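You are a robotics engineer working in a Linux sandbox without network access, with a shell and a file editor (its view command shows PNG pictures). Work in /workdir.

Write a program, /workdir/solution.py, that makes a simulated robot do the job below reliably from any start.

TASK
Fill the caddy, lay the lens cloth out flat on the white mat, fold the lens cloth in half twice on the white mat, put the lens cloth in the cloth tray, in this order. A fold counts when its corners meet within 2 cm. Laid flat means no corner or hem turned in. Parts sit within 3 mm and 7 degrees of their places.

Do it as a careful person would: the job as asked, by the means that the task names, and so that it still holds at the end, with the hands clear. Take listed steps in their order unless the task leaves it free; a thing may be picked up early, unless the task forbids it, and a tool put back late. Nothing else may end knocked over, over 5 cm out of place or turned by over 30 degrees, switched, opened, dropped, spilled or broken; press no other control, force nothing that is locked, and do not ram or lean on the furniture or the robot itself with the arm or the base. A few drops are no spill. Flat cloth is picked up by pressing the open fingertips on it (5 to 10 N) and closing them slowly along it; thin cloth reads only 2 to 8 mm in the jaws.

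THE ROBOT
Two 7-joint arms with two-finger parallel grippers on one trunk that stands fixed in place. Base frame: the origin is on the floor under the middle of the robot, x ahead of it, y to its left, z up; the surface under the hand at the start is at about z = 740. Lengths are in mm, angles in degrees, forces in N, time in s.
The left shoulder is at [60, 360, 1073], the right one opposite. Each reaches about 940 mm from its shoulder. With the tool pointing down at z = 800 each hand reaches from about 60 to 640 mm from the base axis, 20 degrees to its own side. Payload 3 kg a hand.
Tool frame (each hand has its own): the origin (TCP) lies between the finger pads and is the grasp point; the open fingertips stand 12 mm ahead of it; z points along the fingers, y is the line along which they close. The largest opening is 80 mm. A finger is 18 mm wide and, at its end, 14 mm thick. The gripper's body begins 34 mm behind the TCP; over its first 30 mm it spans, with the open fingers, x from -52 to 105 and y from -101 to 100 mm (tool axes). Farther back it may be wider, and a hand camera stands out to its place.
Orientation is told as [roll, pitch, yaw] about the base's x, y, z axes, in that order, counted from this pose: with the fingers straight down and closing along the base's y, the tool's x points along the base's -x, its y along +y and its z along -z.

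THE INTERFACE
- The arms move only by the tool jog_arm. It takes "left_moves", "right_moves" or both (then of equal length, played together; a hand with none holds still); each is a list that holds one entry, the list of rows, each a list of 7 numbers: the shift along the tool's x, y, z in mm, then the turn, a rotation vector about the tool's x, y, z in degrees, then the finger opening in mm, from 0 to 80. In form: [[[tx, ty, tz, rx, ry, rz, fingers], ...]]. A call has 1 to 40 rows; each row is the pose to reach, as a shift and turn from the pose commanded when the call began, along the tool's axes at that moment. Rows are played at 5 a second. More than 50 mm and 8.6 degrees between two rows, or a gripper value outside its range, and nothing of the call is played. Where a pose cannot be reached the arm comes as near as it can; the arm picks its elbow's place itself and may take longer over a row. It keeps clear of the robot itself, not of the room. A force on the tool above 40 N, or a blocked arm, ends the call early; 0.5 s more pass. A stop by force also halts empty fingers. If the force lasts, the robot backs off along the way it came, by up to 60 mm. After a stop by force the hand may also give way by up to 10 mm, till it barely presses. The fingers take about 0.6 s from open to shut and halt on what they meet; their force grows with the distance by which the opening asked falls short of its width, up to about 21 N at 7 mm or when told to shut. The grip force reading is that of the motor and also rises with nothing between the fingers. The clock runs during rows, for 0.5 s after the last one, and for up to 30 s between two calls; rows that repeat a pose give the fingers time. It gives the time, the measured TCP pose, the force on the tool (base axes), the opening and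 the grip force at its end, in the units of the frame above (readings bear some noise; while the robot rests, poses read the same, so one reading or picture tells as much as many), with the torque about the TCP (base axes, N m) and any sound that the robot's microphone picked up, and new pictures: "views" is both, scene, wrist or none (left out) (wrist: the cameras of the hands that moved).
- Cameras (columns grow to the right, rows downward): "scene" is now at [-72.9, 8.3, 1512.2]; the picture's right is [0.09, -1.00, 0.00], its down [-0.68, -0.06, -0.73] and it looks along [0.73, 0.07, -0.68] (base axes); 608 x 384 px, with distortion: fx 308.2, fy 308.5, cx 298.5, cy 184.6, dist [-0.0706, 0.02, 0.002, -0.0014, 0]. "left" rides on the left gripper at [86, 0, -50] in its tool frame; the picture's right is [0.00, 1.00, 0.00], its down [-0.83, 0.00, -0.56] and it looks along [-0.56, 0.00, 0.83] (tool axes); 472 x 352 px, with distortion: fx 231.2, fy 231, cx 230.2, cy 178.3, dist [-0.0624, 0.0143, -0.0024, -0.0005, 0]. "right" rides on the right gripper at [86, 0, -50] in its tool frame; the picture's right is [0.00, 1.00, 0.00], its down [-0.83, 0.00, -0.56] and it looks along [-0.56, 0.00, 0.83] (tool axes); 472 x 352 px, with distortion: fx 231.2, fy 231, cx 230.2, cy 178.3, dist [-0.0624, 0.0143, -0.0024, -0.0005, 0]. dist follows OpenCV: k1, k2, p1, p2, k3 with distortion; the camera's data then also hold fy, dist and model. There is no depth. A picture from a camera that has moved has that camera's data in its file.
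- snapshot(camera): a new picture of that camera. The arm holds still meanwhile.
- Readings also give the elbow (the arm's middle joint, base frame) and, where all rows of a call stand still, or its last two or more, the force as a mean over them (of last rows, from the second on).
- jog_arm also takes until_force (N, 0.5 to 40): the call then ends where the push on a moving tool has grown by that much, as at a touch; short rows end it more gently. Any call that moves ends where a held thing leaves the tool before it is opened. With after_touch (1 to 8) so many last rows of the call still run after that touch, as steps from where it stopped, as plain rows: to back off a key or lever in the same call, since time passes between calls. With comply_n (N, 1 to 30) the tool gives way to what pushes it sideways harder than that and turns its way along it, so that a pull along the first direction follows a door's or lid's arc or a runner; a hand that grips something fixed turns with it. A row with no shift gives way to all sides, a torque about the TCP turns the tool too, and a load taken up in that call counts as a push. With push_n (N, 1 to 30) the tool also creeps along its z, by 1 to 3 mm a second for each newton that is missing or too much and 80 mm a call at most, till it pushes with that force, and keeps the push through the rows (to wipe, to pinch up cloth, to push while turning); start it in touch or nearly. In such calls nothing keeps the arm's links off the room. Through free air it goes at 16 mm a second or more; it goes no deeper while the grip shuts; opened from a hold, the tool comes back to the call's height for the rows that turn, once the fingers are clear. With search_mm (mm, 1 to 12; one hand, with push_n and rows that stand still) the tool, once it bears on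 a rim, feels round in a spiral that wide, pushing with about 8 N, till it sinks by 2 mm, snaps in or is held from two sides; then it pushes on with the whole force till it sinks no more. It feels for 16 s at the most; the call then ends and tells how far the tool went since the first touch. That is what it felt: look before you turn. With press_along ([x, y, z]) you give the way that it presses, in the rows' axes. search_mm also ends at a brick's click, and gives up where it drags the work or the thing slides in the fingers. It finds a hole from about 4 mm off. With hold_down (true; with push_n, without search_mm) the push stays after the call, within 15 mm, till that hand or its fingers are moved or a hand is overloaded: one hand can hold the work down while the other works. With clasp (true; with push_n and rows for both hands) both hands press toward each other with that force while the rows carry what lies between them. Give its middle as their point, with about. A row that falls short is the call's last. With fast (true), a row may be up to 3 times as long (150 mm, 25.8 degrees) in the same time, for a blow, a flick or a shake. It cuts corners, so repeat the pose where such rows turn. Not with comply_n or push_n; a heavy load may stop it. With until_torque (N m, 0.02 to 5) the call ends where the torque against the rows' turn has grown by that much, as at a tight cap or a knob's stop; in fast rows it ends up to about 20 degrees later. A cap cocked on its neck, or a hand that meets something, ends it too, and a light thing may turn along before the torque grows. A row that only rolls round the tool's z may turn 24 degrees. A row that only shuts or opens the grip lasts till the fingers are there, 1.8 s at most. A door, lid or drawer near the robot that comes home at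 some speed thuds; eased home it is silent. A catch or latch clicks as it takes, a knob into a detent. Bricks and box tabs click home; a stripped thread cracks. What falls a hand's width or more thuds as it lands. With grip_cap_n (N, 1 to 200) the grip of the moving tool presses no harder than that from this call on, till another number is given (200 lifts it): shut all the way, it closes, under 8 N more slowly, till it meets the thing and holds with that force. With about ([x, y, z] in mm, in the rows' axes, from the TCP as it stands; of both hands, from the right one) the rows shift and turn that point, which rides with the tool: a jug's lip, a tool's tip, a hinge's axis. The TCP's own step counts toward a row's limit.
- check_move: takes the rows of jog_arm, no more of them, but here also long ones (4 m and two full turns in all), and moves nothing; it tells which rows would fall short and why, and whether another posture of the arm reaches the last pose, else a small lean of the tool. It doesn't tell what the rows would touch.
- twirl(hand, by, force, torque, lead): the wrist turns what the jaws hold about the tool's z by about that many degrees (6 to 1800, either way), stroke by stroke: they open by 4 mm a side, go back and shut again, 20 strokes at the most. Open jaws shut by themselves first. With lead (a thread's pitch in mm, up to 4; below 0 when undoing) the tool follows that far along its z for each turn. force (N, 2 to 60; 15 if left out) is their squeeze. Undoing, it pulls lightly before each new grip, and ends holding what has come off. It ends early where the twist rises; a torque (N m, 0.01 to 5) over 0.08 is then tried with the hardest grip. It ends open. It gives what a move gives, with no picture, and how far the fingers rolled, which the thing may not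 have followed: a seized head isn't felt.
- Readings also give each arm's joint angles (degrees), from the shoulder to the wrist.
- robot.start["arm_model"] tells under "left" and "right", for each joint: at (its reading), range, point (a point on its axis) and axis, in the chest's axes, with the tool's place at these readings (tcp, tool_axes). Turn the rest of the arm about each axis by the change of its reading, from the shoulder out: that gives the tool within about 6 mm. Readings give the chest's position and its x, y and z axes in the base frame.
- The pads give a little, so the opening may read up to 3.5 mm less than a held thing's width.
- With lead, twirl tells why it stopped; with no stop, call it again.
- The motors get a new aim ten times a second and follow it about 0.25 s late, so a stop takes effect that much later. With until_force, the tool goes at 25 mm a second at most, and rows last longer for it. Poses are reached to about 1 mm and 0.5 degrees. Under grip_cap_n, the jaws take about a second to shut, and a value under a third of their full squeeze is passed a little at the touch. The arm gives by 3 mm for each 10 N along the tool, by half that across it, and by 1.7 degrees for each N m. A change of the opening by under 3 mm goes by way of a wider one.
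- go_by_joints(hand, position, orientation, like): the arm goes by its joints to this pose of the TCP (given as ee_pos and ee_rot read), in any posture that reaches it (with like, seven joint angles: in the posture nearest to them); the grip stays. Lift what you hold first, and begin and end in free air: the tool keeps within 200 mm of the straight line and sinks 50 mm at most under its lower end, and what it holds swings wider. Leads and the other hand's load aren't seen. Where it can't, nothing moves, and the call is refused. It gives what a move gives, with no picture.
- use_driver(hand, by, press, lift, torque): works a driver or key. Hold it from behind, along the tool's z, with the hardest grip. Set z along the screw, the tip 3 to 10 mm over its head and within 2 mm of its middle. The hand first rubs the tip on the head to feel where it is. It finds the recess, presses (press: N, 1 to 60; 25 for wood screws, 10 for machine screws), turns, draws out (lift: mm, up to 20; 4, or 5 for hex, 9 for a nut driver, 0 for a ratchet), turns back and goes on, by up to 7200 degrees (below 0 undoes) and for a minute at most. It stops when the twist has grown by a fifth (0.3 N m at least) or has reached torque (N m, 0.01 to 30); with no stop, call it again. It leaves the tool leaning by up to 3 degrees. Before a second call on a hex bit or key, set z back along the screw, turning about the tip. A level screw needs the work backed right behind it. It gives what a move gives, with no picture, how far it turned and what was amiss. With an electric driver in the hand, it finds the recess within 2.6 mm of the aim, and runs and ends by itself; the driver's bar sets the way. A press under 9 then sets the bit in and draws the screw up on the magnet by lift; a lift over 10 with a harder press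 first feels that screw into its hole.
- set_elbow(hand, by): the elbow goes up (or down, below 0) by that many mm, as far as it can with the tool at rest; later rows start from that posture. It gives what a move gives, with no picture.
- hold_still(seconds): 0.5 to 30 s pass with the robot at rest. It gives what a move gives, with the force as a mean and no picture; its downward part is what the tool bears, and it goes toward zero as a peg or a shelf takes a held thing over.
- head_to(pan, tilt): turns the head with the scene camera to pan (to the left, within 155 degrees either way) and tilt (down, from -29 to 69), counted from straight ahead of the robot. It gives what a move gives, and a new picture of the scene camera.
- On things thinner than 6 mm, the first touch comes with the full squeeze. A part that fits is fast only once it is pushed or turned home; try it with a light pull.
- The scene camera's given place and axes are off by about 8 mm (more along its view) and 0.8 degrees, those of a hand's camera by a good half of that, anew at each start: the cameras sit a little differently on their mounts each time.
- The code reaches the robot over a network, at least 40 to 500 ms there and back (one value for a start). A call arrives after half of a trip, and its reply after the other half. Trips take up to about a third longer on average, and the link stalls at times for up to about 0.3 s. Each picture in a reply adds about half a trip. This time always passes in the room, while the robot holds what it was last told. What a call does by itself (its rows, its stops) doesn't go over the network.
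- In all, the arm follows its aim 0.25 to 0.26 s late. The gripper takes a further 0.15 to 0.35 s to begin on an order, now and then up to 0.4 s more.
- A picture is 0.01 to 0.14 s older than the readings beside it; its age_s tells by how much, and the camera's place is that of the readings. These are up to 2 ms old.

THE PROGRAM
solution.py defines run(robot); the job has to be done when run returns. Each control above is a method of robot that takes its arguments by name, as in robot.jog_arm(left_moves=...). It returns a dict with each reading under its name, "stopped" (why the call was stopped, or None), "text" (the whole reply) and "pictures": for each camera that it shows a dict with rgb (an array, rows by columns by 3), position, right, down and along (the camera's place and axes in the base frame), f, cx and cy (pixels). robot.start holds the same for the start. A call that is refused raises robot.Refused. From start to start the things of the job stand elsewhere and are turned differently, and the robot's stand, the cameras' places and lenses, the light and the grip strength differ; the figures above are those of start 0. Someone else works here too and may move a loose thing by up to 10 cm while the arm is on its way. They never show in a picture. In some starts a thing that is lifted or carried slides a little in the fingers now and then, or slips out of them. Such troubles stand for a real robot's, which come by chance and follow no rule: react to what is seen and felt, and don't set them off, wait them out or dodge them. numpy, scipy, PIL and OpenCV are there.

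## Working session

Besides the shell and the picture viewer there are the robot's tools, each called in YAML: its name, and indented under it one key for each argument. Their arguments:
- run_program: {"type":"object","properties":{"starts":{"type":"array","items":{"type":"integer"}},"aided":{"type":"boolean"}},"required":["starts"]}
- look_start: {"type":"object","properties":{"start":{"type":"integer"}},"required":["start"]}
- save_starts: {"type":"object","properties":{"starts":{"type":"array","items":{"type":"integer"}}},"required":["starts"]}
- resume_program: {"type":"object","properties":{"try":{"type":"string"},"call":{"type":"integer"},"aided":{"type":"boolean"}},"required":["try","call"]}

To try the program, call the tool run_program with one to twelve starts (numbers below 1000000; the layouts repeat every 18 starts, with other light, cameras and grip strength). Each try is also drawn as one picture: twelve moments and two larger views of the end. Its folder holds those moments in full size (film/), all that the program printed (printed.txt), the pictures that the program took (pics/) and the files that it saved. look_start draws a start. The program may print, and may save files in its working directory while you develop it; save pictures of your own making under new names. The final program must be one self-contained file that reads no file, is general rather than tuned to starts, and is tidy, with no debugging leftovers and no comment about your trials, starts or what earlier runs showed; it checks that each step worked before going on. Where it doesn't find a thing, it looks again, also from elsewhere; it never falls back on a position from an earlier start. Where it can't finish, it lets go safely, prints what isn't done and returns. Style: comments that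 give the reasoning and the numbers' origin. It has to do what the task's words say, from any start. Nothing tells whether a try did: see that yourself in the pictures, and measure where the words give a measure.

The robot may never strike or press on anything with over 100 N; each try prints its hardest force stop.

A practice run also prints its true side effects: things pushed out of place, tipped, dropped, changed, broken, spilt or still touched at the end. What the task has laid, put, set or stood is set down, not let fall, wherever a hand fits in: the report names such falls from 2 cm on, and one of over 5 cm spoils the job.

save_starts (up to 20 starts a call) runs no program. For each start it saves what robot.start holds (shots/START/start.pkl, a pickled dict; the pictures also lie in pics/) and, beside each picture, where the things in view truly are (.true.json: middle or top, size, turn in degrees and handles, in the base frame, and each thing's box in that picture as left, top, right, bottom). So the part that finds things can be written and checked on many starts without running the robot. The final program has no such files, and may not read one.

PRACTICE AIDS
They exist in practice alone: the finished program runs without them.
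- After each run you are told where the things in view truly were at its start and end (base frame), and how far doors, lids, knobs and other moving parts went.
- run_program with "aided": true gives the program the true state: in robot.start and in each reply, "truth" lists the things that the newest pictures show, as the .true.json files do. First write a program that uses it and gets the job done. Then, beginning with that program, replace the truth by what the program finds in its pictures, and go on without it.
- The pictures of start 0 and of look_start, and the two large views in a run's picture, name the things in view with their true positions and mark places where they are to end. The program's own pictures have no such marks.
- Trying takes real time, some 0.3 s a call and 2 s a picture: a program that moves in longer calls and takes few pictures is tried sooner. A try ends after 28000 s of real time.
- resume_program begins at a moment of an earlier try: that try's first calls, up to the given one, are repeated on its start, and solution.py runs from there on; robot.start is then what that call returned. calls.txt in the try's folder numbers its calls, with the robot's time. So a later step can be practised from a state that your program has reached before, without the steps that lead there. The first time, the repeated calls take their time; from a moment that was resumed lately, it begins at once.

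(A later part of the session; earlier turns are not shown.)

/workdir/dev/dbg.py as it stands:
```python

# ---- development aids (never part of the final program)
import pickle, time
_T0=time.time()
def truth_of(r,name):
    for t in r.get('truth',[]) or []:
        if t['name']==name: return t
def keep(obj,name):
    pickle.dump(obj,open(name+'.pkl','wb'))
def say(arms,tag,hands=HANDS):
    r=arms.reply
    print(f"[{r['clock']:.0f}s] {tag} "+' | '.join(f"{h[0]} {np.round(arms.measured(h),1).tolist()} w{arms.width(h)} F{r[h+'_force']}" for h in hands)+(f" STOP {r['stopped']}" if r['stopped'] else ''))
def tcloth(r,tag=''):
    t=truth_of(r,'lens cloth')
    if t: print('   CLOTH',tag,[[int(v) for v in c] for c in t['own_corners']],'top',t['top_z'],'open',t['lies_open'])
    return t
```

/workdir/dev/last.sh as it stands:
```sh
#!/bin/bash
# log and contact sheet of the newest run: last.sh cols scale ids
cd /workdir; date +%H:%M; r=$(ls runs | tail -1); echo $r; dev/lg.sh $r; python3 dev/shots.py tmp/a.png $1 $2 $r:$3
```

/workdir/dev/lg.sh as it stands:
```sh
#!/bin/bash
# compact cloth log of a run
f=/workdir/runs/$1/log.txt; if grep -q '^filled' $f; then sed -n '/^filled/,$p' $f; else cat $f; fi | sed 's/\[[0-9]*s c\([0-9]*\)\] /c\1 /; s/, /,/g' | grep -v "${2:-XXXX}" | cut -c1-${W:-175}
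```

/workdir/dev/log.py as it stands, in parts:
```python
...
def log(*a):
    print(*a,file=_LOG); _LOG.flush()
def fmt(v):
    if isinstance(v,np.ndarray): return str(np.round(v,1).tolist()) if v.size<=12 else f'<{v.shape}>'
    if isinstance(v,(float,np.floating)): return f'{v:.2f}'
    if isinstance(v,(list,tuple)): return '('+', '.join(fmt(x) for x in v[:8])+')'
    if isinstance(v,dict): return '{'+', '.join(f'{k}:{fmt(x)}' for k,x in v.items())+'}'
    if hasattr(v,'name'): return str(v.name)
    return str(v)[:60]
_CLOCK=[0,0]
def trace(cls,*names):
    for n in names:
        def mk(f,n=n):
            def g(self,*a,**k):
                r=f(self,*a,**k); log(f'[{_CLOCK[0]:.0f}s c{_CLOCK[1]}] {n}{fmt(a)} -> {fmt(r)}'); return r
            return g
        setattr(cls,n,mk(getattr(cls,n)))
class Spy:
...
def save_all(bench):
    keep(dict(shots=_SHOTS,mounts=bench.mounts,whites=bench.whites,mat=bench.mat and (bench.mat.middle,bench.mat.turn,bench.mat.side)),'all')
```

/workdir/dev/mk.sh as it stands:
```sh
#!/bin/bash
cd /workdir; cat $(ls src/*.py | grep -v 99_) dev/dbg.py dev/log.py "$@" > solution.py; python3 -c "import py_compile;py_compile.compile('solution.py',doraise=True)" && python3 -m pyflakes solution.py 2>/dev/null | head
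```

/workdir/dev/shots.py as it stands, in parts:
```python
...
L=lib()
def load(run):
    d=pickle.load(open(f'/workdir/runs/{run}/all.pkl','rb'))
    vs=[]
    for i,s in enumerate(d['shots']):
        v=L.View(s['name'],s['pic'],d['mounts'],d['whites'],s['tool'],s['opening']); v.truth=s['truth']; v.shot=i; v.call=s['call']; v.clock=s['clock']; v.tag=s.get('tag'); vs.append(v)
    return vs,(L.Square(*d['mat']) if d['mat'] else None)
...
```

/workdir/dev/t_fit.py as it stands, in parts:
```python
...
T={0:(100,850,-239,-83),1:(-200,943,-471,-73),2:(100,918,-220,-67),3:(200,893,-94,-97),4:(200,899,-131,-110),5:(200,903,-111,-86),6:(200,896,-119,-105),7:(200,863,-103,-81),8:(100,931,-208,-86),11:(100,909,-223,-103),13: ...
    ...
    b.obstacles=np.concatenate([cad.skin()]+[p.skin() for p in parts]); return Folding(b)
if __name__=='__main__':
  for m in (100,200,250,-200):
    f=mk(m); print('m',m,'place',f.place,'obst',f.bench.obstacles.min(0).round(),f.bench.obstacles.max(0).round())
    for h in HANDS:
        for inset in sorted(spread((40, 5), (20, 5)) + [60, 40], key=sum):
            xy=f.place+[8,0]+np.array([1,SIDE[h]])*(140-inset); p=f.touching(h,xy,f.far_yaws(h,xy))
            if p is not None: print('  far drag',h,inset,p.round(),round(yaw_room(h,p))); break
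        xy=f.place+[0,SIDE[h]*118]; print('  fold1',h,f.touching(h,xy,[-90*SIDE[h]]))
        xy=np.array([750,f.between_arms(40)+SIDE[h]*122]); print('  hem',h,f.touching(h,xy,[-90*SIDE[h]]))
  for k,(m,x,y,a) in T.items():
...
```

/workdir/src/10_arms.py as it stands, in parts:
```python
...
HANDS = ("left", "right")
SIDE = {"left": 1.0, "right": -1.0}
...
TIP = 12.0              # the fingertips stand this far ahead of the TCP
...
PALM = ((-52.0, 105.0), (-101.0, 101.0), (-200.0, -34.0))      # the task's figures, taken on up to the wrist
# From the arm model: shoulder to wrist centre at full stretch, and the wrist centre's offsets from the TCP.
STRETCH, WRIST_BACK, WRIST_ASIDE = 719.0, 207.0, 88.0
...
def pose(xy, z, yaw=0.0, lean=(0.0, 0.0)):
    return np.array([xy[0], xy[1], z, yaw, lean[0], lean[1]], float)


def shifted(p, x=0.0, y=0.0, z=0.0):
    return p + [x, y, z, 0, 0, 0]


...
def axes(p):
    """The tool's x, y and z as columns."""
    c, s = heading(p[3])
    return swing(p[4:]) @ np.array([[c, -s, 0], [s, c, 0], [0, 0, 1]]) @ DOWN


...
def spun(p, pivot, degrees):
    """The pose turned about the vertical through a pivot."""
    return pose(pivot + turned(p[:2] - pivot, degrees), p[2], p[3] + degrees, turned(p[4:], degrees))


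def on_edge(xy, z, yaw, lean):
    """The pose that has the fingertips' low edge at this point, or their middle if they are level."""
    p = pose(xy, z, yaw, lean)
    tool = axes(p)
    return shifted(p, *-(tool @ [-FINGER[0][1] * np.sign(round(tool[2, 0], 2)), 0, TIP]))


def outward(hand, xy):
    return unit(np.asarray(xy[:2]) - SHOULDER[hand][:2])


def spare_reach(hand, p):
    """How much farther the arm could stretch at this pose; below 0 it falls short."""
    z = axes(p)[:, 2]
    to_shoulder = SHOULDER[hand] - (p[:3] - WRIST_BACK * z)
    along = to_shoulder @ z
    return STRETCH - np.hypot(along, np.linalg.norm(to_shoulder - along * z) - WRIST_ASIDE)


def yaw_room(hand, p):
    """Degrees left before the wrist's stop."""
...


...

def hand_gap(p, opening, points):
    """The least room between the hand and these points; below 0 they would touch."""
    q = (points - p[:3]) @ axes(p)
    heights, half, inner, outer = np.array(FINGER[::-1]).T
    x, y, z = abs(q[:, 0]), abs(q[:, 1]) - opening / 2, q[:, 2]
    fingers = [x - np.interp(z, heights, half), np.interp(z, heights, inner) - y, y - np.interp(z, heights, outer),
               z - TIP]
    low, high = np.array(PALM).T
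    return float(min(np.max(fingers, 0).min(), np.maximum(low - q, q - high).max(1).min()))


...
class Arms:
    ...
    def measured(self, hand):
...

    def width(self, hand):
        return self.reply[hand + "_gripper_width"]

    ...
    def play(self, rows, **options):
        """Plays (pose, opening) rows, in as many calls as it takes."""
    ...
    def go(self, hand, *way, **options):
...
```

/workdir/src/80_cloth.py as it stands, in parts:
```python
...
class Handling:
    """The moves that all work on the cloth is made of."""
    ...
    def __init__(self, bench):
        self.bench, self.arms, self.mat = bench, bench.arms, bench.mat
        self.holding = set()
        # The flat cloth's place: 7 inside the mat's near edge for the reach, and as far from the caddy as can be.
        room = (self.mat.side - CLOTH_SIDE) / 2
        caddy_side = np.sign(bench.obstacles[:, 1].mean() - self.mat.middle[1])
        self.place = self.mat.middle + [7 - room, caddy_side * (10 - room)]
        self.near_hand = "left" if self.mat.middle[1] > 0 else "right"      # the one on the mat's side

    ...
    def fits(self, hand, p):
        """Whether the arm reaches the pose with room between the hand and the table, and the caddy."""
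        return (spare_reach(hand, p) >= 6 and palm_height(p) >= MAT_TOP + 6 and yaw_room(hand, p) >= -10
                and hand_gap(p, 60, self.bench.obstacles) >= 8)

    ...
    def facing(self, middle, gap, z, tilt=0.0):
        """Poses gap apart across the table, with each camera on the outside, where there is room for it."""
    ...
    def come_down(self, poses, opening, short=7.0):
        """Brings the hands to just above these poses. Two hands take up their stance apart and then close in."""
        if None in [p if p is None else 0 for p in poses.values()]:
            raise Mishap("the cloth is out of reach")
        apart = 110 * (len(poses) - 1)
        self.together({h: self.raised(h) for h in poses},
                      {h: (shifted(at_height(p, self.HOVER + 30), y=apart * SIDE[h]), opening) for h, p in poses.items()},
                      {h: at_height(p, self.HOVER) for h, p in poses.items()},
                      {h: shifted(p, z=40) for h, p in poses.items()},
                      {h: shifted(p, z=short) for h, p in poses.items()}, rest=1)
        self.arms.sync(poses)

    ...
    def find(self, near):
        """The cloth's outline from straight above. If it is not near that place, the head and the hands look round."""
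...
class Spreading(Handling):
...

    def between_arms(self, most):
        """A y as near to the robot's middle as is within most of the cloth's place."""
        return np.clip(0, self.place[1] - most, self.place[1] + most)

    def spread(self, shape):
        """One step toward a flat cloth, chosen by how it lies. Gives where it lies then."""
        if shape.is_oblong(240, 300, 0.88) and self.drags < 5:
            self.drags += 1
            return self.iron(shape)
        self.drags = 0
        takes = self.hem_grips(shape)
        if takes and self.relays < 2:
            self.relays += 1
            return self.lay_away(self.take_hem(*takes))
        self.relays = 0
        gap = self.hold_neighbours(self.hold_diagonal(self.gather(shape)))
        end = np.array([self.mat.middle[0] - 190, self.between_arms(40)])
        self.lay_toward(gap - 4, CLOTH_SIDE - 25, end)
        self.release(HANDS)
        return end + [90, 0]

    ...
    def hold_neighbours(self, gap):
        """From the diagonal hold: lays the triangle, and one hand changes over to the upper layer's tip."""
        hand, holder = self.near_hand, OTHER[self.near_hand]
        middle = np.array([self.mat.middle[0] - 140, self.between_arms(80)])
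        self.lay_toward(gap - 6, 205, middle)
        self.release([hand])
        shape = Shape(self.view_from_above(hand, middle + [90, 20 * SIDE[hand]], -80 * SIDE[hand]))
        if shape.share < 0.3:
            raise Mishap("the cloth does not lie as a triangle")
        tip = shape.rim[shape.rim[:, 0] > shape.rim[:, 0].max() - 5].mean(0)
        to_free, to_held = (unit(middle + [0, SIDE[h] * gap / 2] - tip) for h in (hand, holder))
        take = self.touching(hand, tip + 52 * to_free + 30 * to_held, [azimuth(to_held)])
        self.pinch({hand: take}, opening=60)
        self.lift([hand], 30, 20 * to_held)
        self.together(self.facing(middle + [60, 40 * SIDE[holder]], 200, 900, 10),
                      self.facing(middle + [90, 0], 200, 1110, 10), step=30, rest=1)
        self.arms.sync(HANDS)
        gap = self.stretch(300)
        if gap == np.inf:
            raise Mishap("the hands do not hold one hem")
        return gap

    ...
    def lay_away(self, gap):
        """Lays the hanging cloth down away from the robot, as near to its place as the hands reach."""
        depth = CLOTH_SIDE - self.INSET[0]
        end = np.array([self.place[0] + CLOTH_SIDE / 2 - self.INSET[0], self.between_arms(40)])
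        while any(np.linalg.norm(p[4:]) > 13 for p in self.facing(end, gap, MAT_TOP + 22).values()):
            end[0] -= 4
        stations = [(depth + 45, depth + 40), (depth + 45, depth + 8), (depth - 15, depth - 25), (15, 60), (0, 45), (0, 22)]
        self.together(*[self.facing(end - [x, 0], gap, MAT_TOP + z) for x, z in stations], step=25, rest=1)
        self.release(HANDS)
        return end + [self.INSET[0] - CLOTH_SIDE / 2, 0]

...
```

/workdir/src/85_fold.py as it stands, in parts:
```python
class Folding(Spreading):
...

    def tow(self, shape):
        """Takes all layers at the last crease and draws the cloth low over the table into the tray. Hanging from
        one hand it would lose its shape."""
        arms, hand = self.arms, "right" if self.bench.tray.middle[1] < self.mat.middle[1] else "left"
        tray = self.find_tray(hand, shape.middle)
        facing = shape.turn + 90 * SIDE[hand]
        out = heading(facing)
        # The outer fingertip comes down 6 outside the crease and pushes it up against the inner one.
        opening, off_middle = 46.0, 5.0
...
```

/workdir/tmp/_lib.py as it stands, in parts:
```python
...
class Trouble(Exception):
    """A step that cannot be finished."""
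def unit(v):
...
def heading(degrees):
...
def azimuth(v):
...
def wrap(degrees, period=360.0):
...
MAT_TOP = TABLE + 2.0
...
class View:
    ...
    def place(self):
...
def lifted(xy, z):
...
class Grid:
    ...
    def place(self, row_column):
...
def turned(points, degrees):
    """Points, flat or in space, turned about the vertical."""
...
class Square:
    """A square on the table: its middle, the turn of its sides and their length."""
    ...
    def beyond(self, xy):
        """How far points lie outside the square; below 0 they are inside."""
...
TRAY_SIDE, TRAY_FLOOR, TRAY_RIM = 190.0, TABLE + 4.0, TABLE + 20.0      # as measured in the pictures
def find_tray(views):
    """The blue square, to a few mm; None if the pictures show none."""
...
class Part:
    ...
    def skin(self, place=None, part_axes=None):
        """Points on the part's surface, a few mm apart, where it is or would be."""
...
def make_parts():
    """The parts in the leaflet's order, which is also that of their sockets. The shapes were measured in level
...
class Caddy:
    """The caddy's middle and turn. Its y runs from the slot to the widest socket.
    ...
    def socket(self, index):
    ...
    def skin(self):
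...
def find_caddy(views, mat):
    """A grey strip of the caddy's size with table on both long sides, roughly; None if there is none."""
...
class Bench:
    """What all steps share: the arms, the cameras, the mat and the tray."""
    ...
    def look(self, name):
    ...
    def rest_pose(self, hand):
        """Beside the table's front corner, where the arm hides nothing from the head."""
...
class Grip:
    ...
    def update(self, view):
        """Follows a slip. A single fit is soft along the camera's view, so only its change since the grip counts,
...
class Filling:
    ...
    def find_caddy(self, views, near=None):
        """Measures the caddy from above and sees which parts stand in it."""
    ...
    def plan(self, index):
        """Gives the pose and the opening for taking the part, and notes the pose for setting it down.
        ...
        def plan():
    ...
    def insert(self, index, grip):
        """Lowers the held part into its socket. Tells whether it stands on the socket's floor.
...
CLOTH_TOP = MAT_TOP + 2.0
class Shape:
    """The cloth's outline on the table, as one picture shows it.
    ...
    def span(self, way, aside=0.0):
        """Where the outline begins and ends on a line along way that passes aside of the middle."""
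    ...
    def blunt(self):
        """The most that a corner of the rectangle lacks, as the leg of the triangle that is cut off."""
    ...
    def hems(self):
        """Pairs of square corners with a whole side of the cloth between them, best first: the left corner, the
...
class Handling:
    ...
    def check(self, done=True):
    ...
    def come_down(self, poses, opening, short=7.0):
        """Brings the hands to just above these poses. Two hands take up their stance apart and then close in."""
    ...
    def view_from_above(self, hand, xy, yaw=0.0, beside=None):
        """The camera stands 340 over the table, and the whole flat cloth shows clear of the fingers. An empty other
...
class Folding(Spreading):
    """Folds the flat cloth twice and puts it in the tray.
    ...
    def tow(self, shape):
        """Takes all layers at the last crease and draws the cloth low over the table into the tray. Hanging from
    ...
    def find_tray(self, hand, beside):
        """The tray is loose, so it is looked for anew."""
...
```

View /workdir/tmp/a.png

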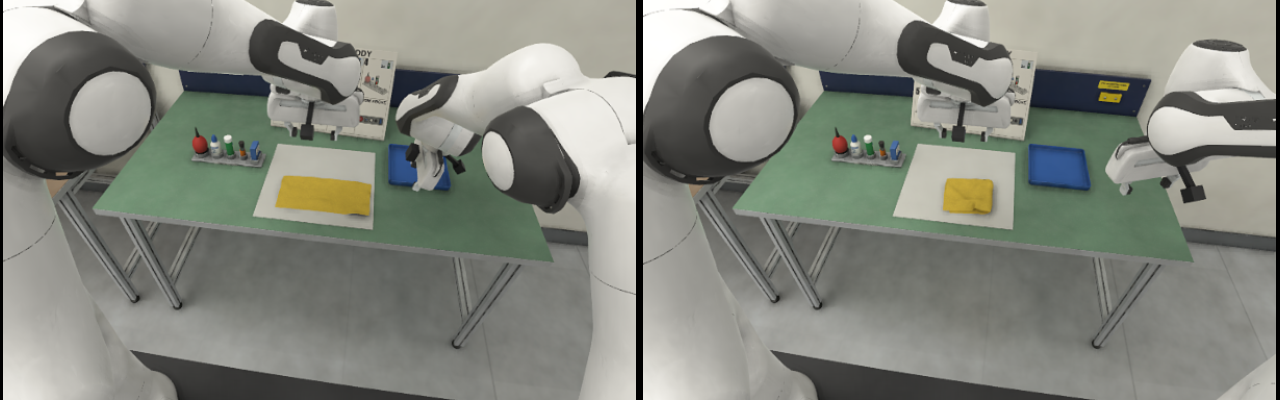

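```bash
cd /workdir; python3 - <<'E'
p='src/10_arms.py'; s=open(p).read()
s=s.replace('''# From the arm model: shoulder''','''# Within that box the hand is a flat body and, as the pictures show, a narrow bracket with the camera.
BODY, BRACKET = ((-52.0, 52.0), *PALM[1:]), (PALM[0], (-28.0, 28.0), PALM[2])
# From the arm model: shoulder''')
s=s.replace('def hand_gap(p, opening, points):','def hand_gap(p, opening, points, palm=PALM):').replace('low, high = np.array(PALM).T','low, high = np.array(palm).T')
open(p,'w').write(s)
p='src/80_cloth.py'; s=open(p).read()
s=s.replace('''and hand_gap(p, 60, self.bench.obstacles) >= 8)''','''and all(hand_gap(p, 60, self.bench.obstacles, part) >= 8 for part in (BODY, BRACKET)))''')
s=s.replace('''        self.near_hand = "left"''','''        # Till then it may lie 40 farther from the caddy, if that is nearer to the middle between the arms.
        self.lane = min(self.place[1], self.place[1] - 40 * caddy_side, key=abs)
        self.near_hand = "left"''')
s=s.replace('self.between_arms(40)','self.lane').replace('self.between_arms(80)','np.clip(0, self.place[1] - 80, self.place[1] + 80)')
a=s.index('    def between_arms'); b=s.index('    def spread(self')
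s=s[:a]+s[b:]
s=s.replace('''        while any(np.linalg.norm(p[4:]) > 13 for p in self.facing(end, gap, MAT_TOP + 22).values()):
''','''        while not all(np.linalg.norm(p[4:]) < 13 and self.fits(h, p)
                      for h, p in self.facing(end, gap, MAT_TOP + 22).items()) and end[0] > self.place[0]:
''')
s=s.replace("        if None in [p if p is None else 0 for p in poses.values()]:","        if any(p is None for p in poses.values()):")
open(p,'w').write(s)
E
cat > dev/cl.py <<'E'

# ---- cloth experiment helpers
def tc(truth):
    t=truth_of({'truth':truth},'lens cloth')
    if not t: return ''
    c=np.array(t['own_corners'],float); d=cdist(c,c)
    return f"TRUE {[[int(x) for x in q[:2]] for q in c]} sides {[int(d[i,i-1]) for i in range(4)]} max {d.max():.0f} top {t['top_z']:.0f} open {t['lies_open']}"
def desc(s,tag=''):
    if not s.found: return log(tag,'no shape')
    log(f'[{_CLOCK[0]:.0f}s c{_CLOCK[1]}] {tag} shot {len(_SHOTS)-1} a{s.share:.3f} at',s.middle.round().astype(int).tolist(),f't{s.turn:.0f}',s.size.round().astype(int).tolist(),f'blunt {s.blunt():.0f} hems {len(s.hems())}','' if s.whole else 'PART',tc(_SHOTS[-1]['truth']))
_fi=Handling.find
def _fi2(self,near):
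    s=_fi(self,near); desc(s,'SEE'); return s
Handling.find=_fi2
_ht=hanging_tip
def hanging_tip(views,top):
    r=_ht(views,top)
    if len(views)>2 or r is None: log(f'  tip shot {len(_SHOTS)-1}',r and r[0].round().astype(int).tolist())
    return r
_ca=Handling.carry
def _ca2(self,ways,**k):
    _ca(self,ways,**k)
    for h,w in ways.items():
        g=w[-1][0] if isinstance(w[-1],tuple) else w[-1]; e=self.arms.measured(h)-g
        if np.abs(e).max()>9: log(f'   c{_CLOCK[1]} off',h,g.round().astype(int).tolist(),e.round().astype(int).tolist(),[int(a) for a in self.arms.reply[h+'_joint angles']])
Handling.carry=_ca2
_pi=Handling.pinch
def _pi2(self,takes,*a,**k):
    try: _pi(self,takes,*a,**k)
    finally: log(f'  c{_CLOCK[1]} pinch',*[f'{h[0]} {self.arms.measured(h).round().astype(int).tolist()} w{self.arms.width(h)}' for h in takes])
Handling.pinch=_pi2
def _mark(cls,*names):
    for n in names:
        def mk(f,n=n):
            def g(self,*a,**k):
                log(f'  > {n} c{_CLOCK[1]}')
                try: return f(self,*a,**k)
                except Mishap as e: log(f'  MISHAP c{_CLOCK[1]} in {n}:',e,[self.arms.width(h) for h in HANDS]); raise
            return g
        setattr(cls,n,mk(getattr(cls,n)))
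_mark(Spreading,'gather','hold_diagonal','hold_neighbours','take_hem','lay_away','iron'); _mark(Folding,'fold_first','fold_second','tow')
trace(Spreading,'stretch')
def begin(robot):
    if 'left_ee_pos' not in robot.start: robot.start=robot.hold_still(seconds=.5)
    return Bench(Spy(robot))
def corners_log(b,tag,ang=90,hand='right'):
    v=b.look(hand); t=truth_of({'truth':v.truth},'lens cloth')
    if not t: log(tag,'no truth'); return
    c=np.array(t['own_corners'],float); l=turned(c[:,:2]-c[:,:2].mean(0),-ang)
    log(tag,'shot',v.shot,'along',l[:,0].round().astype(int).tolist(),'across',l[:,1].round().astype(int).tolist(),'z',c[:,2].astype(int).tolist(),'max',round(cdist(c,c).max()),'top',t['top_z'],'at',c[:,:2].mean(0).round())
E
cat > dev/restore.py <<'E'
import sys,pickle,numpy as np
sys.path.insert(0,'/workdir/dev')
from shots import *
r=lambda a:[round(float(x),3) for x in a]
out={}
for run in sys.argv[1:]:
    d=pickle.load(open(f'/workdir/runs/{run}/all.pkl','rb')); vs,mat=load(run); t=L.find_tray(vs[:6]); cad=L.find_caddy(vs[:6],mat)
    out[run]=({k:r(v) for k,v in d['mounts'].items()},{k:r(v) for k,v in d['whites'].items()},(r(mat.middle),float(mat.turn),float(mat.side)),(r(t.middle),t.turn,190),(r(cad.middle),float(cad.turn)),float(d['shots'][0]['pic']['f']))
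print(f'''
_REST={out}
def restore(b):
    f=b.robot.snapshot(camera='scene')['pictures']['scene']['f']
    mo,wh,mat,tray,cad,_=min(_REST.values(),key=lambda r:abs(r[5]-f))
    b.mounts.update({{k:np.array(v) for k,v in mo.items()}}); b.whites.update({{k:np.array(v) for k,v in wh.items()}})
    b.mat=Square(*mat); b.tray=Square(*tray); c=Caddy(np.array(cad[0]),cad[1]); parts=make_parts()
    for i,p in enumerate(parts): p.place,p.axes=lifted(c.socket(i),Caddy.FLOOR),np.eye(3)
    b.obstacles=np.concatenate([c.skin()]+[p.skin() for p in parts]); b.first_views=[b.look('scene')]
    for h in HANDS:
        if b.arms.width(h)<14: b.arms.opening[h]=0
''')
E
python3 dev/restore.py 026_start16 026_start0 026_start1 026_start3 026_start6 026_start13 > dev/rs.py
cat > dev/y1.py <<'E'
def run(robot):
    b=begin(robot); A=b.arms; restore(b)
    try:
        f=Folding(b); f.ROLL,f.PRESS=1.0,16.0
        s=f.find(np.array([650,80.]))
        l=f.lift
        def lift(h,*a,**k):
            corners_log(b,'before lift'); l(h,*a,**k)
        f.lift=lift
        tw=f.tow_way
        def tow_way(hand,grip,facing,tray,off):
            way,lean=tw(hand,grip,facing,tray,off); return [(xy,z,-90) for xy,z,a in way],28
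        f.tow_way=tow_way
        c=f.carry
        def carry(ways,**k):
            if len(ways.get('right',[]))<15: return c(ways,**k)
            w=ways['right']; n=len(w)
            for part in (w[:n//3],w[n//3:2*n//3],w[2*n//3:]):
                c({'right':part},**k); corners_log(b,'tow at '+fmt(A.measured('right')[:3]))
        f.carry=carry
        f.tow(s); s=f.find(b.tray.middle); log(b.tray.middle,b.tray.beyond(s.rim).max())
    except (Trouble,Mishap) as e: print('TROUBLE',e); b.look('left'); b.look('right')
    finally: save_all(b); print(round(time.time()-_T0))
E
dev/mk.sh dev/cl.py dev/rs.py dev/y1.py; python3 dev/t_fit.py | sed -n '22,28p'
```

```text
Traceback (most recent call last):
  File "/workdir/dev/t_fit.py", line 19, in <module>
    xy=np.array([750,f.between_arms(40)+SIDE[h]*122]); print('  hem',h,f.touching(h,xy,[-90*SIDE[h]]))
                     ^^^^^^^^^^^^^^
AttributeError: 'Folding' object has no attribute 'between_arms'
```

resume_program:
  try: "048_start16"
  call: 200
  aided: true

```text
start 16: the program ran to its end; ended at 494 s after 23 calls; force stops 0; side effects: none; picture: runs/052_start16/film.png
truly, at the start (base frame, mm): air blower middle [692.0, 411.0, 794.0], turned -64.0 degrees; fluid bottle middle [668.0, 549.0, 782.0], turned -121.0 degrees; swab tube middle [655.0, 301.0, 780.0], turned 85.0 degrees; dust brush middle [741.0, 160.0, 775.0], turned 176.0 degrees; tissue pack middle [695.0, 341.0, 770.0], turned -177.0 degrees; lens cloth middle [609.0, -225.0, 757.0], its own corners [[692.0, -250.0, 741.0], [596.0, -316.0, 752.0], [563.0, -292.0, 741.0], [581.0, -95.0, 764.0]], 33% lying open; white mat top [740.0, 100.0, 742.0], turned -90.0 degrees; clean tray top [851.0, -208.0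, 744.0], turned -90.0 degrees; caddy middle [810.0, 415.0, 752.0], turned -90.0 degrees
truly, at the end (base frame, mm): air blower middle [810.0, 508.0, 802.0], turned -64.0 degrees; fluid bottle middle [809.0, 453.0, 790.0], turned -121.0 degrees; swab tube middle [809.0, 406.0, 788.0], turned 85.0 degrees; dust brush middle [810.0, 363.0, 781.0], turned 175.0 degrees; tissue pack middle [809.0, 321.0, 778.0], turned 180.0 degrees; lens cloth middle [838.0, -214.0, 749.0], its own corners [[885.0, -147.0, 745.0], [872.0, -139.0, 745.0], [905.0, -152.0, 747.0], [895.0, -135.0, 745.0]], 27% lying open; white mat top [740.0, 100.0, 742.0], turned -90.0 degrees; clean tray top [851.0, -208.0, 744.0], turned -90.0 degrees; cloth tray middle [851.0, -208.0, 750.0], turned -90.0 degrees
111
```

```bash
cd /workdir; W=220 dev/last.sh 4 0.6 1-12
```

```text
18:08
052_start16
c4 SEE shot 1 a0.257 at [652,77] t0 [150,148] blunt 28 hems 0  TRUE [[714,142],[710,133],[723,140],[724,147]] sides [11,9,14,7] max 20 top 765 open 0.28
  > tow c4
before lift shot 3 along [2,-9,-2,10] across [4,8,-8,-4] z [744,742,746,744] max 23 top 773.0 at [718. 142.]
tow at [737.6,-38.7,779.9] shot 4 along [-3,1,-5,8] across [3,15,-13,-5] z [743,743,745,744] max 29 top 797.0 at [762.  69.]
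tow at [815.1,-129.7,803.7] shot 5 along [-3,2,-7,8] across [3,17,-16,-5] z [743,743,744,743] max 34 top 821.0 at [842. -33.]
tow at [852.7,-251.5,770.1] shot 6 along [-3,5,-9,8] across [4,18,-16,-6] z [745,745,747,745] max 36 top 785.0 at [ 890. -143.]
before lift shot 7 along [-4,4,-9,8] across [4,17,-15,-6] z [745,745,747,745] max 35 top 768.0 at [ 889. -143.]
c23 SEE shot 8 a0.251 at [840,-213] t9 [149,147] blunt 24 hems 0  TRUE [[885,-147],[872,-139],[905,-152],[895,-135]] sides [15,15,35,19] max 36 top 768 open 0.27
[ 848. -208.] -8.184305531010935
```

View /workdir/tmp/a.png

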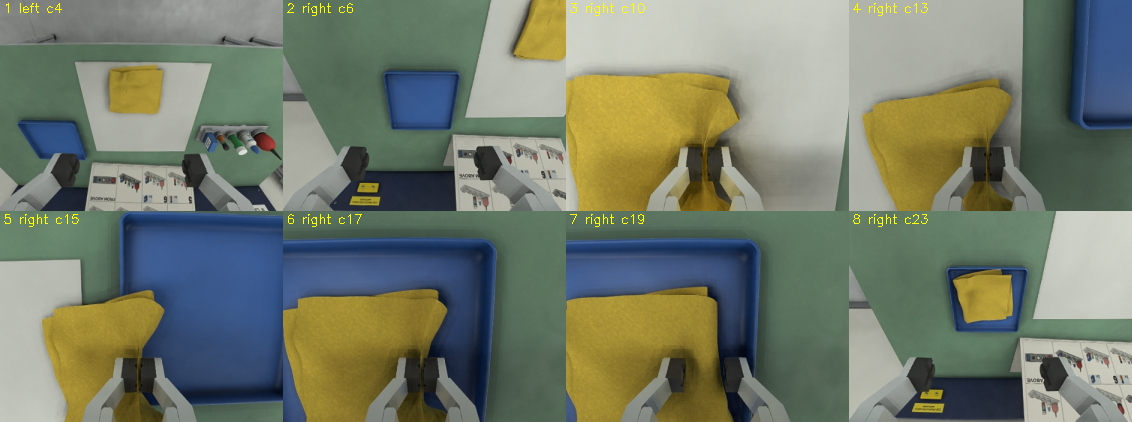

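```bash
cd /workdir; cat > dev/y2.py <<'E'
def run(robot):
    b=begin(robot); A=b.arms; restore(b)
    try:
        f=Folding(b); f.ROLL,f.PRESS=1.0,16.0
        s=f.find(np.array([650,80.]))
        tw=f.tow_way; E=[]
        def tow_way(hand,grip,facing,tray,off):
            way,lean=tw(hand,grip,facing,tray,off); n=len(way); E.append(way[-1])
            return [(xy,z,-90-13*min(1,i/(n*.6))) for i,(xy,z,a) in enumerate(way)],28
        f.tow_way=tow_way
        c=f.carry
        def carry(ways,**k):
            if len(ways.get('right',[]))<15: return c(ways,**k)
            w=ways['right']; n=len(w)
            for part in (w[:n//2],w[n//2:]):
                c({'right':part},**k); corners_log(b,'tow at '+fmt(A.measured('right')[:3]))
            for a in (7,13,19,25,19,13):
                c({'right':[spun(w[-1],E[0][0],a)]},turn=3,rest=1); corners_log(b,f'turn {a}')
        f.carry=carry
        f.tow(s); s=f.find(b.tray.middle); log(b.tray.middle,b.tray.beyond(s.rim).max())
    except (Trouble,Mishap) as e: print('TROUBLE',e); b.look('left'); b.look('right')
    finally: save_all(b); print(round(time.time()-_T0))
E
dev/mk.sh dev/cl.py dev/rs.py dev/y2.py
```

```text
(no output)
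```

resume_program:
  try: "048_start16"
  call: 200
  aided: true

```text
start 16: the program crashed; ended at 491 s after 27 calls; force stops 0; side effects: clean cloth is still touched; picture: runs/053_start16/film.png
truly, at the start (base frame, mm): air blower middle [692.0, 411.0, 794.0], turned -64.0 degrees; fluid bottle middle [668.0, 549.0, 782.0], turned -121.0 degrees; swab tube middle [655.0, 301.0, 780.0], turned 85.0 degrees; dust brush middle [741.0, 160.0, 775.0], turned 176.0 degrees; tissue pack middle [695.0, 341.0, 770.0], turned -177.0 degrees; lens cloth middle [609.0, -225.0, 757.0], its own corners [[692.0, -250.0, 741.0], [596.0, -316.0, 752.0], [563.0, -292.0, 741.0], [581.0, -95.0, 764.0]], 33% lying open; white mat top [740.0, 100.0, 742.0], turned -90.0 degrees; clean tray top [851.0, -208.0, 744.0], turned -90.0 degrees; caddy middle [810.0, 415.0, 752.0], turned -90.0 degrees
truly, at the end (base frame, mm): air blower middle [810.0, 508.0, 802.0], turned -64.0 degrees; fluid bottle middle [809.0, 453.0, 790.0], turned -121.0 degrees; swab tube middle [809.0, 406.0, 788.0], turned 85.0 degrees; dust brush middle [810.0, 363.0, 781.0], turned 175.0 degrees; tissue pack middle [809.0, 321.0, 778.0], turned 180.0 degrees; lens cloth middle [837.0, -212.0, 752.0], its own corners [[877.0, -143.0, 745.0], [871.0, -145.0, 745.0], [909.0, -159.0, 745.0], [890.0, -134.0, 745.0]], 25% lying open; white mat top [740.0, 100.0, 742.0], turned -90.0 degrees; clean tray top [851.0, -208.0, 744.0], turned -90.0 degrees; cloth tray middle [851.0, -208.0, 750.0], turned -90.0 degrees; leaflet middle [1092.0, 103.0, 873.0], turned -94.0 degrees
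132
Traceback (most recent call last):
  File "solution.py", line 2161, in run
    f.tow(s); s=f.find(b.tray.middle); log(b.tray.middle,b.tray.beyond(s.rim).max())
    ~~~~~^^^
  File "solution.py", line 2116, in g
    try: return f(self,*a,**k)
                ~^^^^^^^^^^^^^
  File "solution.py", line 1989, in tow
    arms.play({hand: [(held(xy + on * heading(toward), z, toward), w) for on, w in steps]})
    ~~~~~~~~~^^^^^^^^^^^^^^^^^^^^^^^^^^^^^^^^^^^^^^^^^^^^^^^^^^^^^^^^^^^^^^^^^^^^^^^^^^^^^^
  File "solution.py", line 205, in play
    self.reply = self.robot.jog_arm(**{h + "_moves": [m[:count]] for h, m in moves.items()}, **options)
                 ~~~~~~~~~~~~~~~~~~^^^^^^^^^^^^^^^^^^^^^^^^^^^^^^^^^^^^^^^^^^^^^^^^^^^^^^^^^^^^^^^^^^^^
  File "solution.py", line 2065, in g
    r=f(**k); _CLOCK[1]+=1; s.last=r
Refused: row 1 steps farther than a row can; nothing moved
```

```bash
cd /workdir; W=220 dev/last.sh 4 0.6 3-6,8,11
```

```text
18:12
053_start16
c4 SEE shot 1 a0.257 at [652,77] t0 [150,148] blunt 28 hems 0  TRUE [[714,142],[710,133],[723,140],[724,147]] sides [11,9,14,7] max 20 top 765 open 0.28
  > tow c4
   c10 off right [664,44,771,180,28,1] [-2,3,-9,0,0,0] [48,52,-16,96,-24,9,-116]
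tow at [779.0,-82.3,797.3] shot 3 along [1,-2,-12,12] across [9,14,-23,0] z [743,743,743,743] max 39 top 815.0 at [799.  20.]
tow at [852.0,-251.1,772.3] shot 4 along [5,4,-19,11] across [10,16,-20,-5] z [745,745,745,745] max 43 top 792.0 at [ 902. -149.]
turn 7 shot 5 along [5,4,-19,10] across [10,15,-21,-5] z [745,745,745,745] max 43 top 791.0 at [ 901. -149.]
turn 13 shot 6 along [4,3,-18,10] across [10,16,-21,-4] z [745,745,745,745] max 43 top 791.0 at [ 899. -150.]
turn 19 shot 7 along [4,3,-17,11] across [10,16,-22,-4] z [745,745,745,745] max 43 top 791.0 at [ 896. -149.]
turn 25 shot 8 along [2,0,-14,12] across [10,16,-22,-3] z [745,745,745,745] max 41 top 792.0 at [ 888. -146.]
turn 19 shot 9 along [2,0,-14,11] across [10,16,-22,-4] z [745,745,745,745] max 40 top 792.0 at [ 886. -145.]
turn 13 shot 10 along [2,0,-14,11] across [10,16,-22,-3] z [745,745,745,745] max 40 top 792.0 at [ 887. -145.]
```

View /workdir/tmp/a.png

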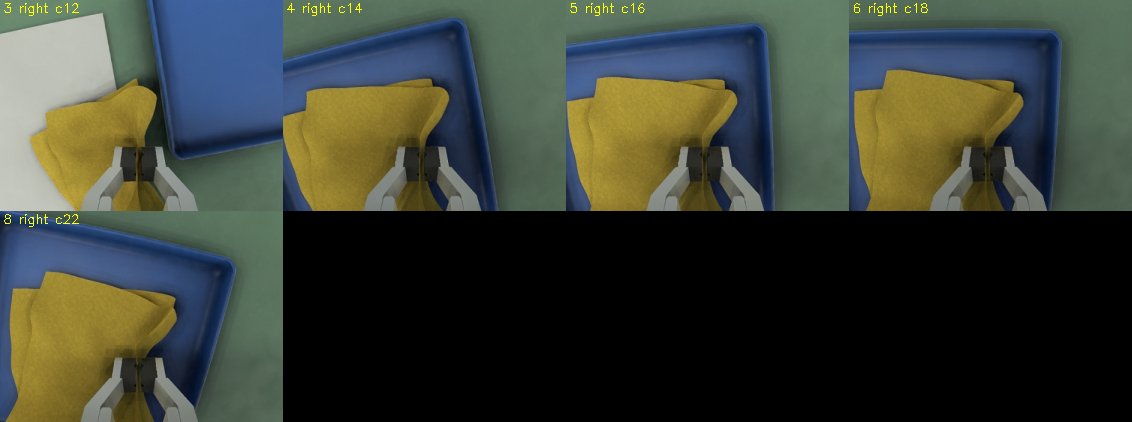

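```bash
cd /workdir; python3 - <<'E'
p='src/85_fold.py'; s=open(p).read()
a=s.index('    def tow(self, shape):'); 
s=s[:a]+'''    TRAIL = 65.0        # the towed cloth turns like a trailer whose axle is this far behind the grip
    AHEAD = 42.0        # the grip is this far ahead of the cloth's middle
    ROLL, PRESS = 1.0, 16.0

    def tow(self, shape):
        """Takes all layers at the last crease and draws the cloth low over the table into the tray. Hanging from
        one hand it would lose its shape."""
        arms, hand = self.arms, "right" if self.bench.tray.middle[1] < self.mat.middle[1] else "left"
        tray = self.find_tray(hand, shape.middle)
        facing = shape.turn + 90 * SIDE[hand]
        out, opening = heading(facing), 46.0
        # The outer fingertip comes down 6 outside the crease and pushes it up against the inner one.
        grip = shape.middle + (shape.span(out)[1] + 6 - opening) * out
        way, lean = self.tow_way(hand, grip, facing, tray)
        take = self.towing(hand, lean, grip + opening / 2 * out, CLOTH_TOP, facing, self.ROLL)
        self.come_down({hand: take}, opening, short=8)
        openings = [opening] * 7 + list(np.arange(opening - 4, 0, -4)) + [0, 0, 0]
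        # The hand moves as the fingers close, a row later as they do, so that the inner one stands still.
        rows = [(shifted(arms.aim[hand], *((before - opening) / 2 * out)), now)
                for now, before in zip(openings, [opening] + openings)]
        done = arms.play({hand: rows}, push_n=self.PRESS, press_along=(-axes(take)[2]).tolist())
        self.holding.add(hand)
        self.check(done)
        self.lift([hand], 14)
        self.carry({hand: [self.towing(hand, lean, *station) for station in way]}, step=25, turn=6, rest=1)
        self.holding = set()
        end, on = arms.aim[hand], heading(way[-1][2])
        steps = ((0, 8), (0, 16), (4, 22), (9, 28), (14, 28), (14, 28))
        arms.play({hand: [(shifted(end, *(x * on)), opening) for x, opening in steps]})
        self.lift([hand], 80)
        return tray.middle

    @staticmethod
    def towing(hand, lean, xy, z, facing, roll=0.0):
        """The fingers close across the crease and lean along it, camera up, for the reach."""
        lean_way = heading(facing - 90 * SIDE[hand])
        return on_edge(xy, z, facing - 270 * SIDE[hand], lean * lean_way - roll * heading(facing))

    def find_tray(self, hand, beside):
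        """The tray is loose, so it is looked for anew."""
        for offset in ((-40, 0), (-100, 120), (-100, -120)):
            tray = find_tray([self.view_from_above(hand, self.bench.tray.middle + offset, beside=beside)])
            if tray is not None:
                self.bench.tray = tray
                return tray
        raise Trouble("the cloth tray was not found")

    def trailed(self, curve, facing):
        """Stations (place, height, the way the crease faces) along a curve. The hand turns just as the cloth does:
        a twist from the fingers would fan the layers out."""
        gone = np.r_[0, np.cumsum(np.linalg.norm(np.diff(curve, axis=0), axis=1))]
        way, axle = [], curve[0] - self.TRAIL * heading(facing)
        for s in np.linspace(0, gone[-1], int(gone[-1] / 12) + 2)[1:]:
            xy = np.array([np.interp(s, gone, c) for c in curve.T])
            axle = xy - self.TRAIL * unit(xy - axle)
            # 30 over the rim, the crease's drooping ends still clear it.
            z = np.interp(gone[-1] - s, (0, 10, 70, 170, 230), TRAY_RIM + np.array([-4, 0, 30, 30, 5]))
            way.append((xy, min(z, CLOTH_TOP + 6 + s / 2.5), azimuth(xy - axle)))
        return way

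    def tow_way(self, hand, grip, facing, tray):
        """Of the curves within reach, the one that leaves the cloth best inside the tray; and the hand's lean."""
        entry, t = facing + wrap(tray.turn - facing, 90), np.linspace(0, 1, 60)[:, None]
        square = spread((74, 148), (74, 148)) - [self.AHEAD, 0]
        plans = []
        for askew, short, run_in, over in itertools.product(range(-16, 17, 8), (0, 7, 14, 22, 32), (50, 90, 130, 170),
                                                            (-30, -15, 0, 15, 30)):
            end = tray.middle + self.AHEAD * heading(entry + askew) - short * outward(hand, tray.middle)
            points = grip, grip + 40 * heading(facing), end - run_in * heading(entry + askew + over), end
            way = self.trailed(sum(k * (1 - t) ** (3 - i) * t ** i * p
                                   for i, (k, p) in enumerate(zip((1, 3, 3, 1), points))), facing)
            turns = [station[2] for station in way]
            # Room of 10 to the walls is worth having; a little less of it is worth less turning.
            outside = max(tray.beyond(end + turned(square, turns[-1])).max(), -13)
            plans.append((outside + np.abs(np.diff(turns)).sum() / 15, way))
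        for _, way in sorted(plans, key=lambda plan: plan[0]):
            def reaches(lean):
                poses = (self.towing(hand, lean, *station) for station in way[::-2])
                return all(spare_reach(hand, p) > 3 and yaw_room(hand, p) > -40 for p in poses)

            if reaches(38):
                return way, next(lean for lean in (26, 32, 38) if reaches(lean))
        raise Trouble("the cloth tray is out of reach")
'''
open(p,'w').write(s)
s=open('dev/t_fit.py').read()
a=s.index("if __name__")
s=s[:a]+'''if __name__=='__main__':
  import time
  for k,(m,x,y,a) in T.items():
    f=mk(m); g=np.array([657,max(m-146,25)+10.]) if m>0 else np.array([657,-290.]); tray=Square((x,y),a,190); t0=time.time()
    try: way,lean=f.tow_way('right',g,-90,tray)
    except Trouble as e: print(k,e); continue
    out=tray.beyond(way[-1][0]+turned(spread((74,148),(74,148))-[42,0],way[-1][2])).max()
    print(k,a,'lean',lean,'out',round(out),'end',way[-1][0].round(),'facing',[int(w[2]) for w in way[::-4]][::-1],round(time.time()-t0,1))
'''
open('dev/t_fit.py','w').write(s)
E
python3 dev/t_fit.py
```

```text
0 -83 lean 26 out -13 end [ 859. -279.] facing [-86, -66, -54, -48, -47, -50, -56, -65, -77] 0.3
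1 the cloth tray is out of reach
2 -67 lean 38 out -14 end [ 933. -257.] facing [-75, -57, -46, -41, -39, -40, -44, -51, -63] 0.3
3 -97 lean 38 out 15 end [ 900. -135.] facing [-85, -55, -36, -28, -28, -35, -49, -67] 0.2
4 -110 lean 38 out 17 end [ 889. -175.] facing [-64, -45, -35, -31, -32, -40, -57, -83] 0.2
5 -86 lean 38 out 6 end [ 900. -153.] facing [-70, -46, -33, -28, -29, -37, -53, -74] 0.2
6 -105 lean 38 out 15 end [ 890. -163.] facing [-70, -47, -35, -30, -31, -38, -55, -80] 0.2
7 -81 lean 26 out -14 end [ 870. -144.] facing [-85, -57, -39, -31, -30, -38, -55, -77] 0.2
8 -86 lean 38 out 1 end [ 914. -252.] facing [-66, -48, -39, -35, -34, -37, -45, -61, -84] 0.3
11 -103 lean 32 out 3 end [ 911. -265.] facing [-67, -50, -40, -37, -37, -40, -48, -62, -82] 0.3
13 -88 lean 26 out -14 end [ 837. -110.] facing [-65, -46, -37, -36, -44, -62, -84] 0.2
14 -64 lean 38 out 6 end [ 918. -158.] facing [-71, -48, -35, -30, -32, -38, -49, -63] 0.3
```

```bash
cd /workdir; cat > dev/y3.py <<'E'
def jaw_log(b,f,tag,facing):
    v=b.look('right'); t=truth_of({'truth':v.truth},'lens cloth'); c=np.array(t['own_corners'],float); p=b.arms.measured('right'); g=(p[:3]+TIP*axes(p)[:,2])[:2]
    l=turned(c[:,:2]-g,-facing); m=turned(np.array(t['centre'][:2])-g,-facing)
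    log(tag,'shot',v.shot,'grip',g.round(),f'facing {facing:.0f}','back',(-l[:,0]).round().astype(int).tolist(),'side',l[:,1].round().astype(int).tolist(),'mid',m.round(),'max',round(cdist(c,c).max()))
def run(robot):
    b=begin(robot); A=b.arms; restore(b)
    try:
        f=Folding(b)
        s=f.find(np.array([650,80.]))
        c=f.carry
        def carry(ways,**k):
            if len(ways.get('right',[]))<15: return c(ways,**k)
            w=ways['right']; n=len(w); jaw_log(b,f,'start',A.aim['right'][3]-270)
            for i in range(4):
                part=w[i*n//4:(i+1)*n//4]; c({'right':part},**k); jaw_log(b,f,'tow',part[-1][3]-270)
        f.carry=carry
        f.tow(s); s=f.find(b.tray.middle); log(b.tray.middle,b.tray.beyond(s.rim).max())
    except (Trouble,Mishap) as e: print('TROUBLE',e); b.look('left'); b.look('right')
    finally: save_all(b); print(round(time.time()-_T0))
E
dev/mk.sh dev/cl.py dev/rs.py dev/y3.py
```

```text
(no output)
```

resume_program:
  try: "048_start16"
  call: 200
  aided: true

```text
start 16: the program ran to its end; ended at 497 s after 24 calls; force stops 0; side effects: none; picture: runs/054_start16/film.png
truly, at the start (base frame, mm): air blower middle [692.0, 411.0, 794.0], turned -64.0 degrees; fluid bottle middle [668.0, 549.0, 782.0], turned -121.0 degrees; swab tube middle [655.0, 301.0, 780.0], turned 85.0 degrees; dust brush middle [741.0, 160.0, 775.0], turned 176.0 degrees; tissue pack middle [695.0, 341.0, 770.0], turned -177.0 degrees; lens cloth middle [609.0, -225.0, 757.0], its own corners [[692.0, -250.0, 741.0], [596.0, -316.0, 752.0], [563.0, -292.0, 741.0], [581.0, -95.0, 764.0]], 33% lying open; white mat top [740.0, 100.0, 742.0], turned -90.0 degrees; clean tray top [851.0, -208.0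, 744.0], turned -90.0 degrees; caddy middle [810.0, 415.0, 752.0], turned -90.0 degrees
truly, at the end (base frame, mm): air blower middle [810.0, 508.0, 802.0], turned -64.0 degrees; fluid bottle middle [809.0, 453.0, 790.0], turned -121.0 degrees; swab tube middle [809.0, 406.0, 788.0], turned 85.0 degrees; dust brush middle [810.0, 363.0, 781.0], turned 175.0 degrees; tissue pack middle [809.0, 321.0, 778.0], turned 180.0 degrees; lens cloth middle [850.0, -215.0, 749.0], its own corners [[910.0, -158.0, 746.0], [901.0, -154.0, 745.0], [934.0, -175.0, 745.0], [922.0, -149.0, 746.0]], 28% lying open; white mat top [740.0, 100.0, 742.0], turned -90.0 degrees; clean tray top [851.0, -208.0, 744.0], turned -90.0 degrees; cloth tray middle [851.0, -208.0, 750.0], turned -90.0 degrees
112
```

```bash
cd /workdir; W=220 dev/last.sh 3 0.6 3-8
```

```text
18:20
054_start16
c4 SEE shot 1 a0.255 at [652,77] t0 [150,148] blunt 28 hems 0  TRUE [[714,142],[710,133],[723,140],[724,147]] sides [11,9,14,7] max 20 top 765 open 0.28
  > tow c4
start shot 3 grip [662.  49.] facing -90 back [96,83,83,103] side [54,49,70,64] mid [-37.  -4.] max 26
tow shot 4 grip [727.  -9.] facing -53 back [86,90,69,92] side [56,46,77,68] mid [-34.  -4.] max 37
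tow shot 5 grip [800. -67.] facing -43 back [82,85,65,88] side [55,46,76,67] mid [-33.  -4.] max 36
tow shot 6 grip [ 859. -144.] facing -52 back [76,80,58,82] side [56,47,77,69] mid [-32.  -3.] max 38
tow shot 7 grip [ 854. -250.] facing -90 back [91,95,74,100] side [56,47,81,69] mid [-37.  -3.] max 40
c24 SEE shot 8 a0.251 at [850,-211] t-6 [160,145] blunt 32 hems 0  TRUE [[910,-158],[901,-154],[934,-175],[922,-149]] sides [15,9,39,28] max 39 top 773 open 0.28
[ 848. -208.] -11.952494380502898
```

View /workdir/tmp/a.png

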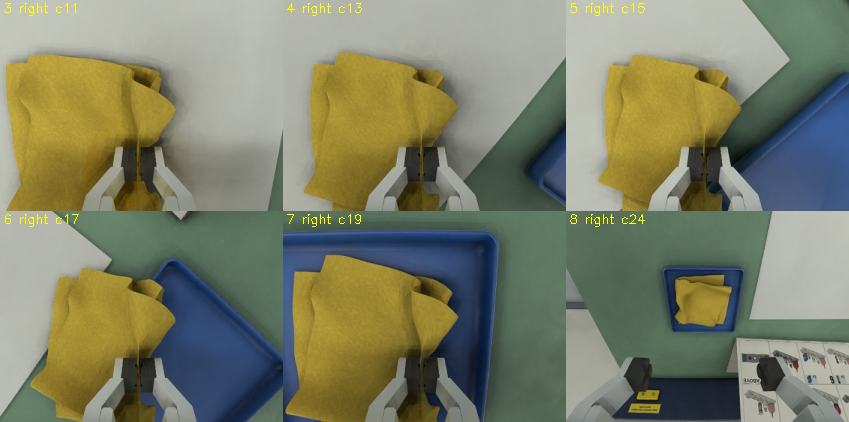

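```bash
cd /workdir; cat > dev/y4.py <<'E'
def rel(truth,facing):
    c=np.array(truth_of({'truth':truth},'lens cloth')['own_corners'],float); l=turned(c[:,:2]-c[[0,3],:2].mean(0),-facing)
    return f"back(bot,in,in,top) {(-l[[1,0,3,2],0]).round().astype(int).tolist()} side {l[[1,0,3,2],1].round().astype(int).tolist()} max {cdist(c,c).max():.0f}"
def trial(b,f,s,opening,roll,force,out=6,still=1.0,diag=False,lean=26,dist_=85):
    A=f.arms; hand='right'; facing=s.turn-90-45*diag; o=heading(facing)
    edge=s.span(o)[1] if not diag else ((s.rim-s.middle)@o).max()
    grip=s.middle+(edge+out-opening)*o
    take=f.towing(hand,lean,grip+opening/2*o,CLOTH_TOP+np.sin(np.radians(roll))*(opening/2+14),facing,roll)
    f.come_down({hand:take},opening,short=8)
    ws=[opening]*7+list(np.arange(opening-4,0,-4))+[0,0,0]
    rows=[(shifted(A.aim[hand],*((bf-opening)/2*o*still)),w) for w,bf in zip(ws,[opening]+ws)]
    A.play({hand:rows},push_n=force,press_along=(-axes(take)[2]).tolist()); f.holding.add(hand)
    v=b.look(hand); log(f'  shut shot {v.shot} w{A.width(hand)}',rel(v.truth,facing)); f.check()
    f.lift([hand],14); p=A.aim[hand]
    f.carry({hand:[shifted(p,*(dist_*.4*o),20),shifted(p,*(dist_*.7*o),25),shifted(p,*(dist_*o),0)]},step=20,rest=1)
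    v=b.look(hand); log(f'  towed shot {v.shot}',rel(v.truth,facing))
    f.holding=set(); end=A.aim[hand]
    A.play({hand:[(shifted(end,*(x*o)),w) for x,w in ((0,8),(0,16),(4,22),(9,28),(14,28),(14,28))]}); f.lift([hand],60)
    xy=s.middle+dist_*o
    f.carry({hand:[(pose(xy-[20,0],960,180,(25,0)),80)]},rest=2); v=b.look(hand); s=Shape(v); log(f'  free shot {v.shot}',rel(v.truth,facing),s.size.round(),round(s.turn))
    return s
VARS=[dict(opening=30,roll=1,force=12),dict(opening=40,roll=15,force=6),dict(opening=24,roll=6,force=8),dict(opening=46,roll=1,force=16)]
def run(robot):
    b=begin(robot); A=b.arms; restore(b)
    try:
        f=Folding(b); s=f.find(np.array([650,80.])); log(rel(_SHOTS[-1]['truth'],-90))
        A.go('left',b.rest_pose('left'))
        for k in VARS:
            log(k); s=trial(b,f,s,**k)
    except (Trouble,Mishap) as e: print('TROUBLE',e); b.look('right')
    finally: save_all(b); print(round(time.time()-_T0))
E
dev/mk.sh dev/cl.py dev/rs.py dev/y4.py
```

```text
(no output)
```

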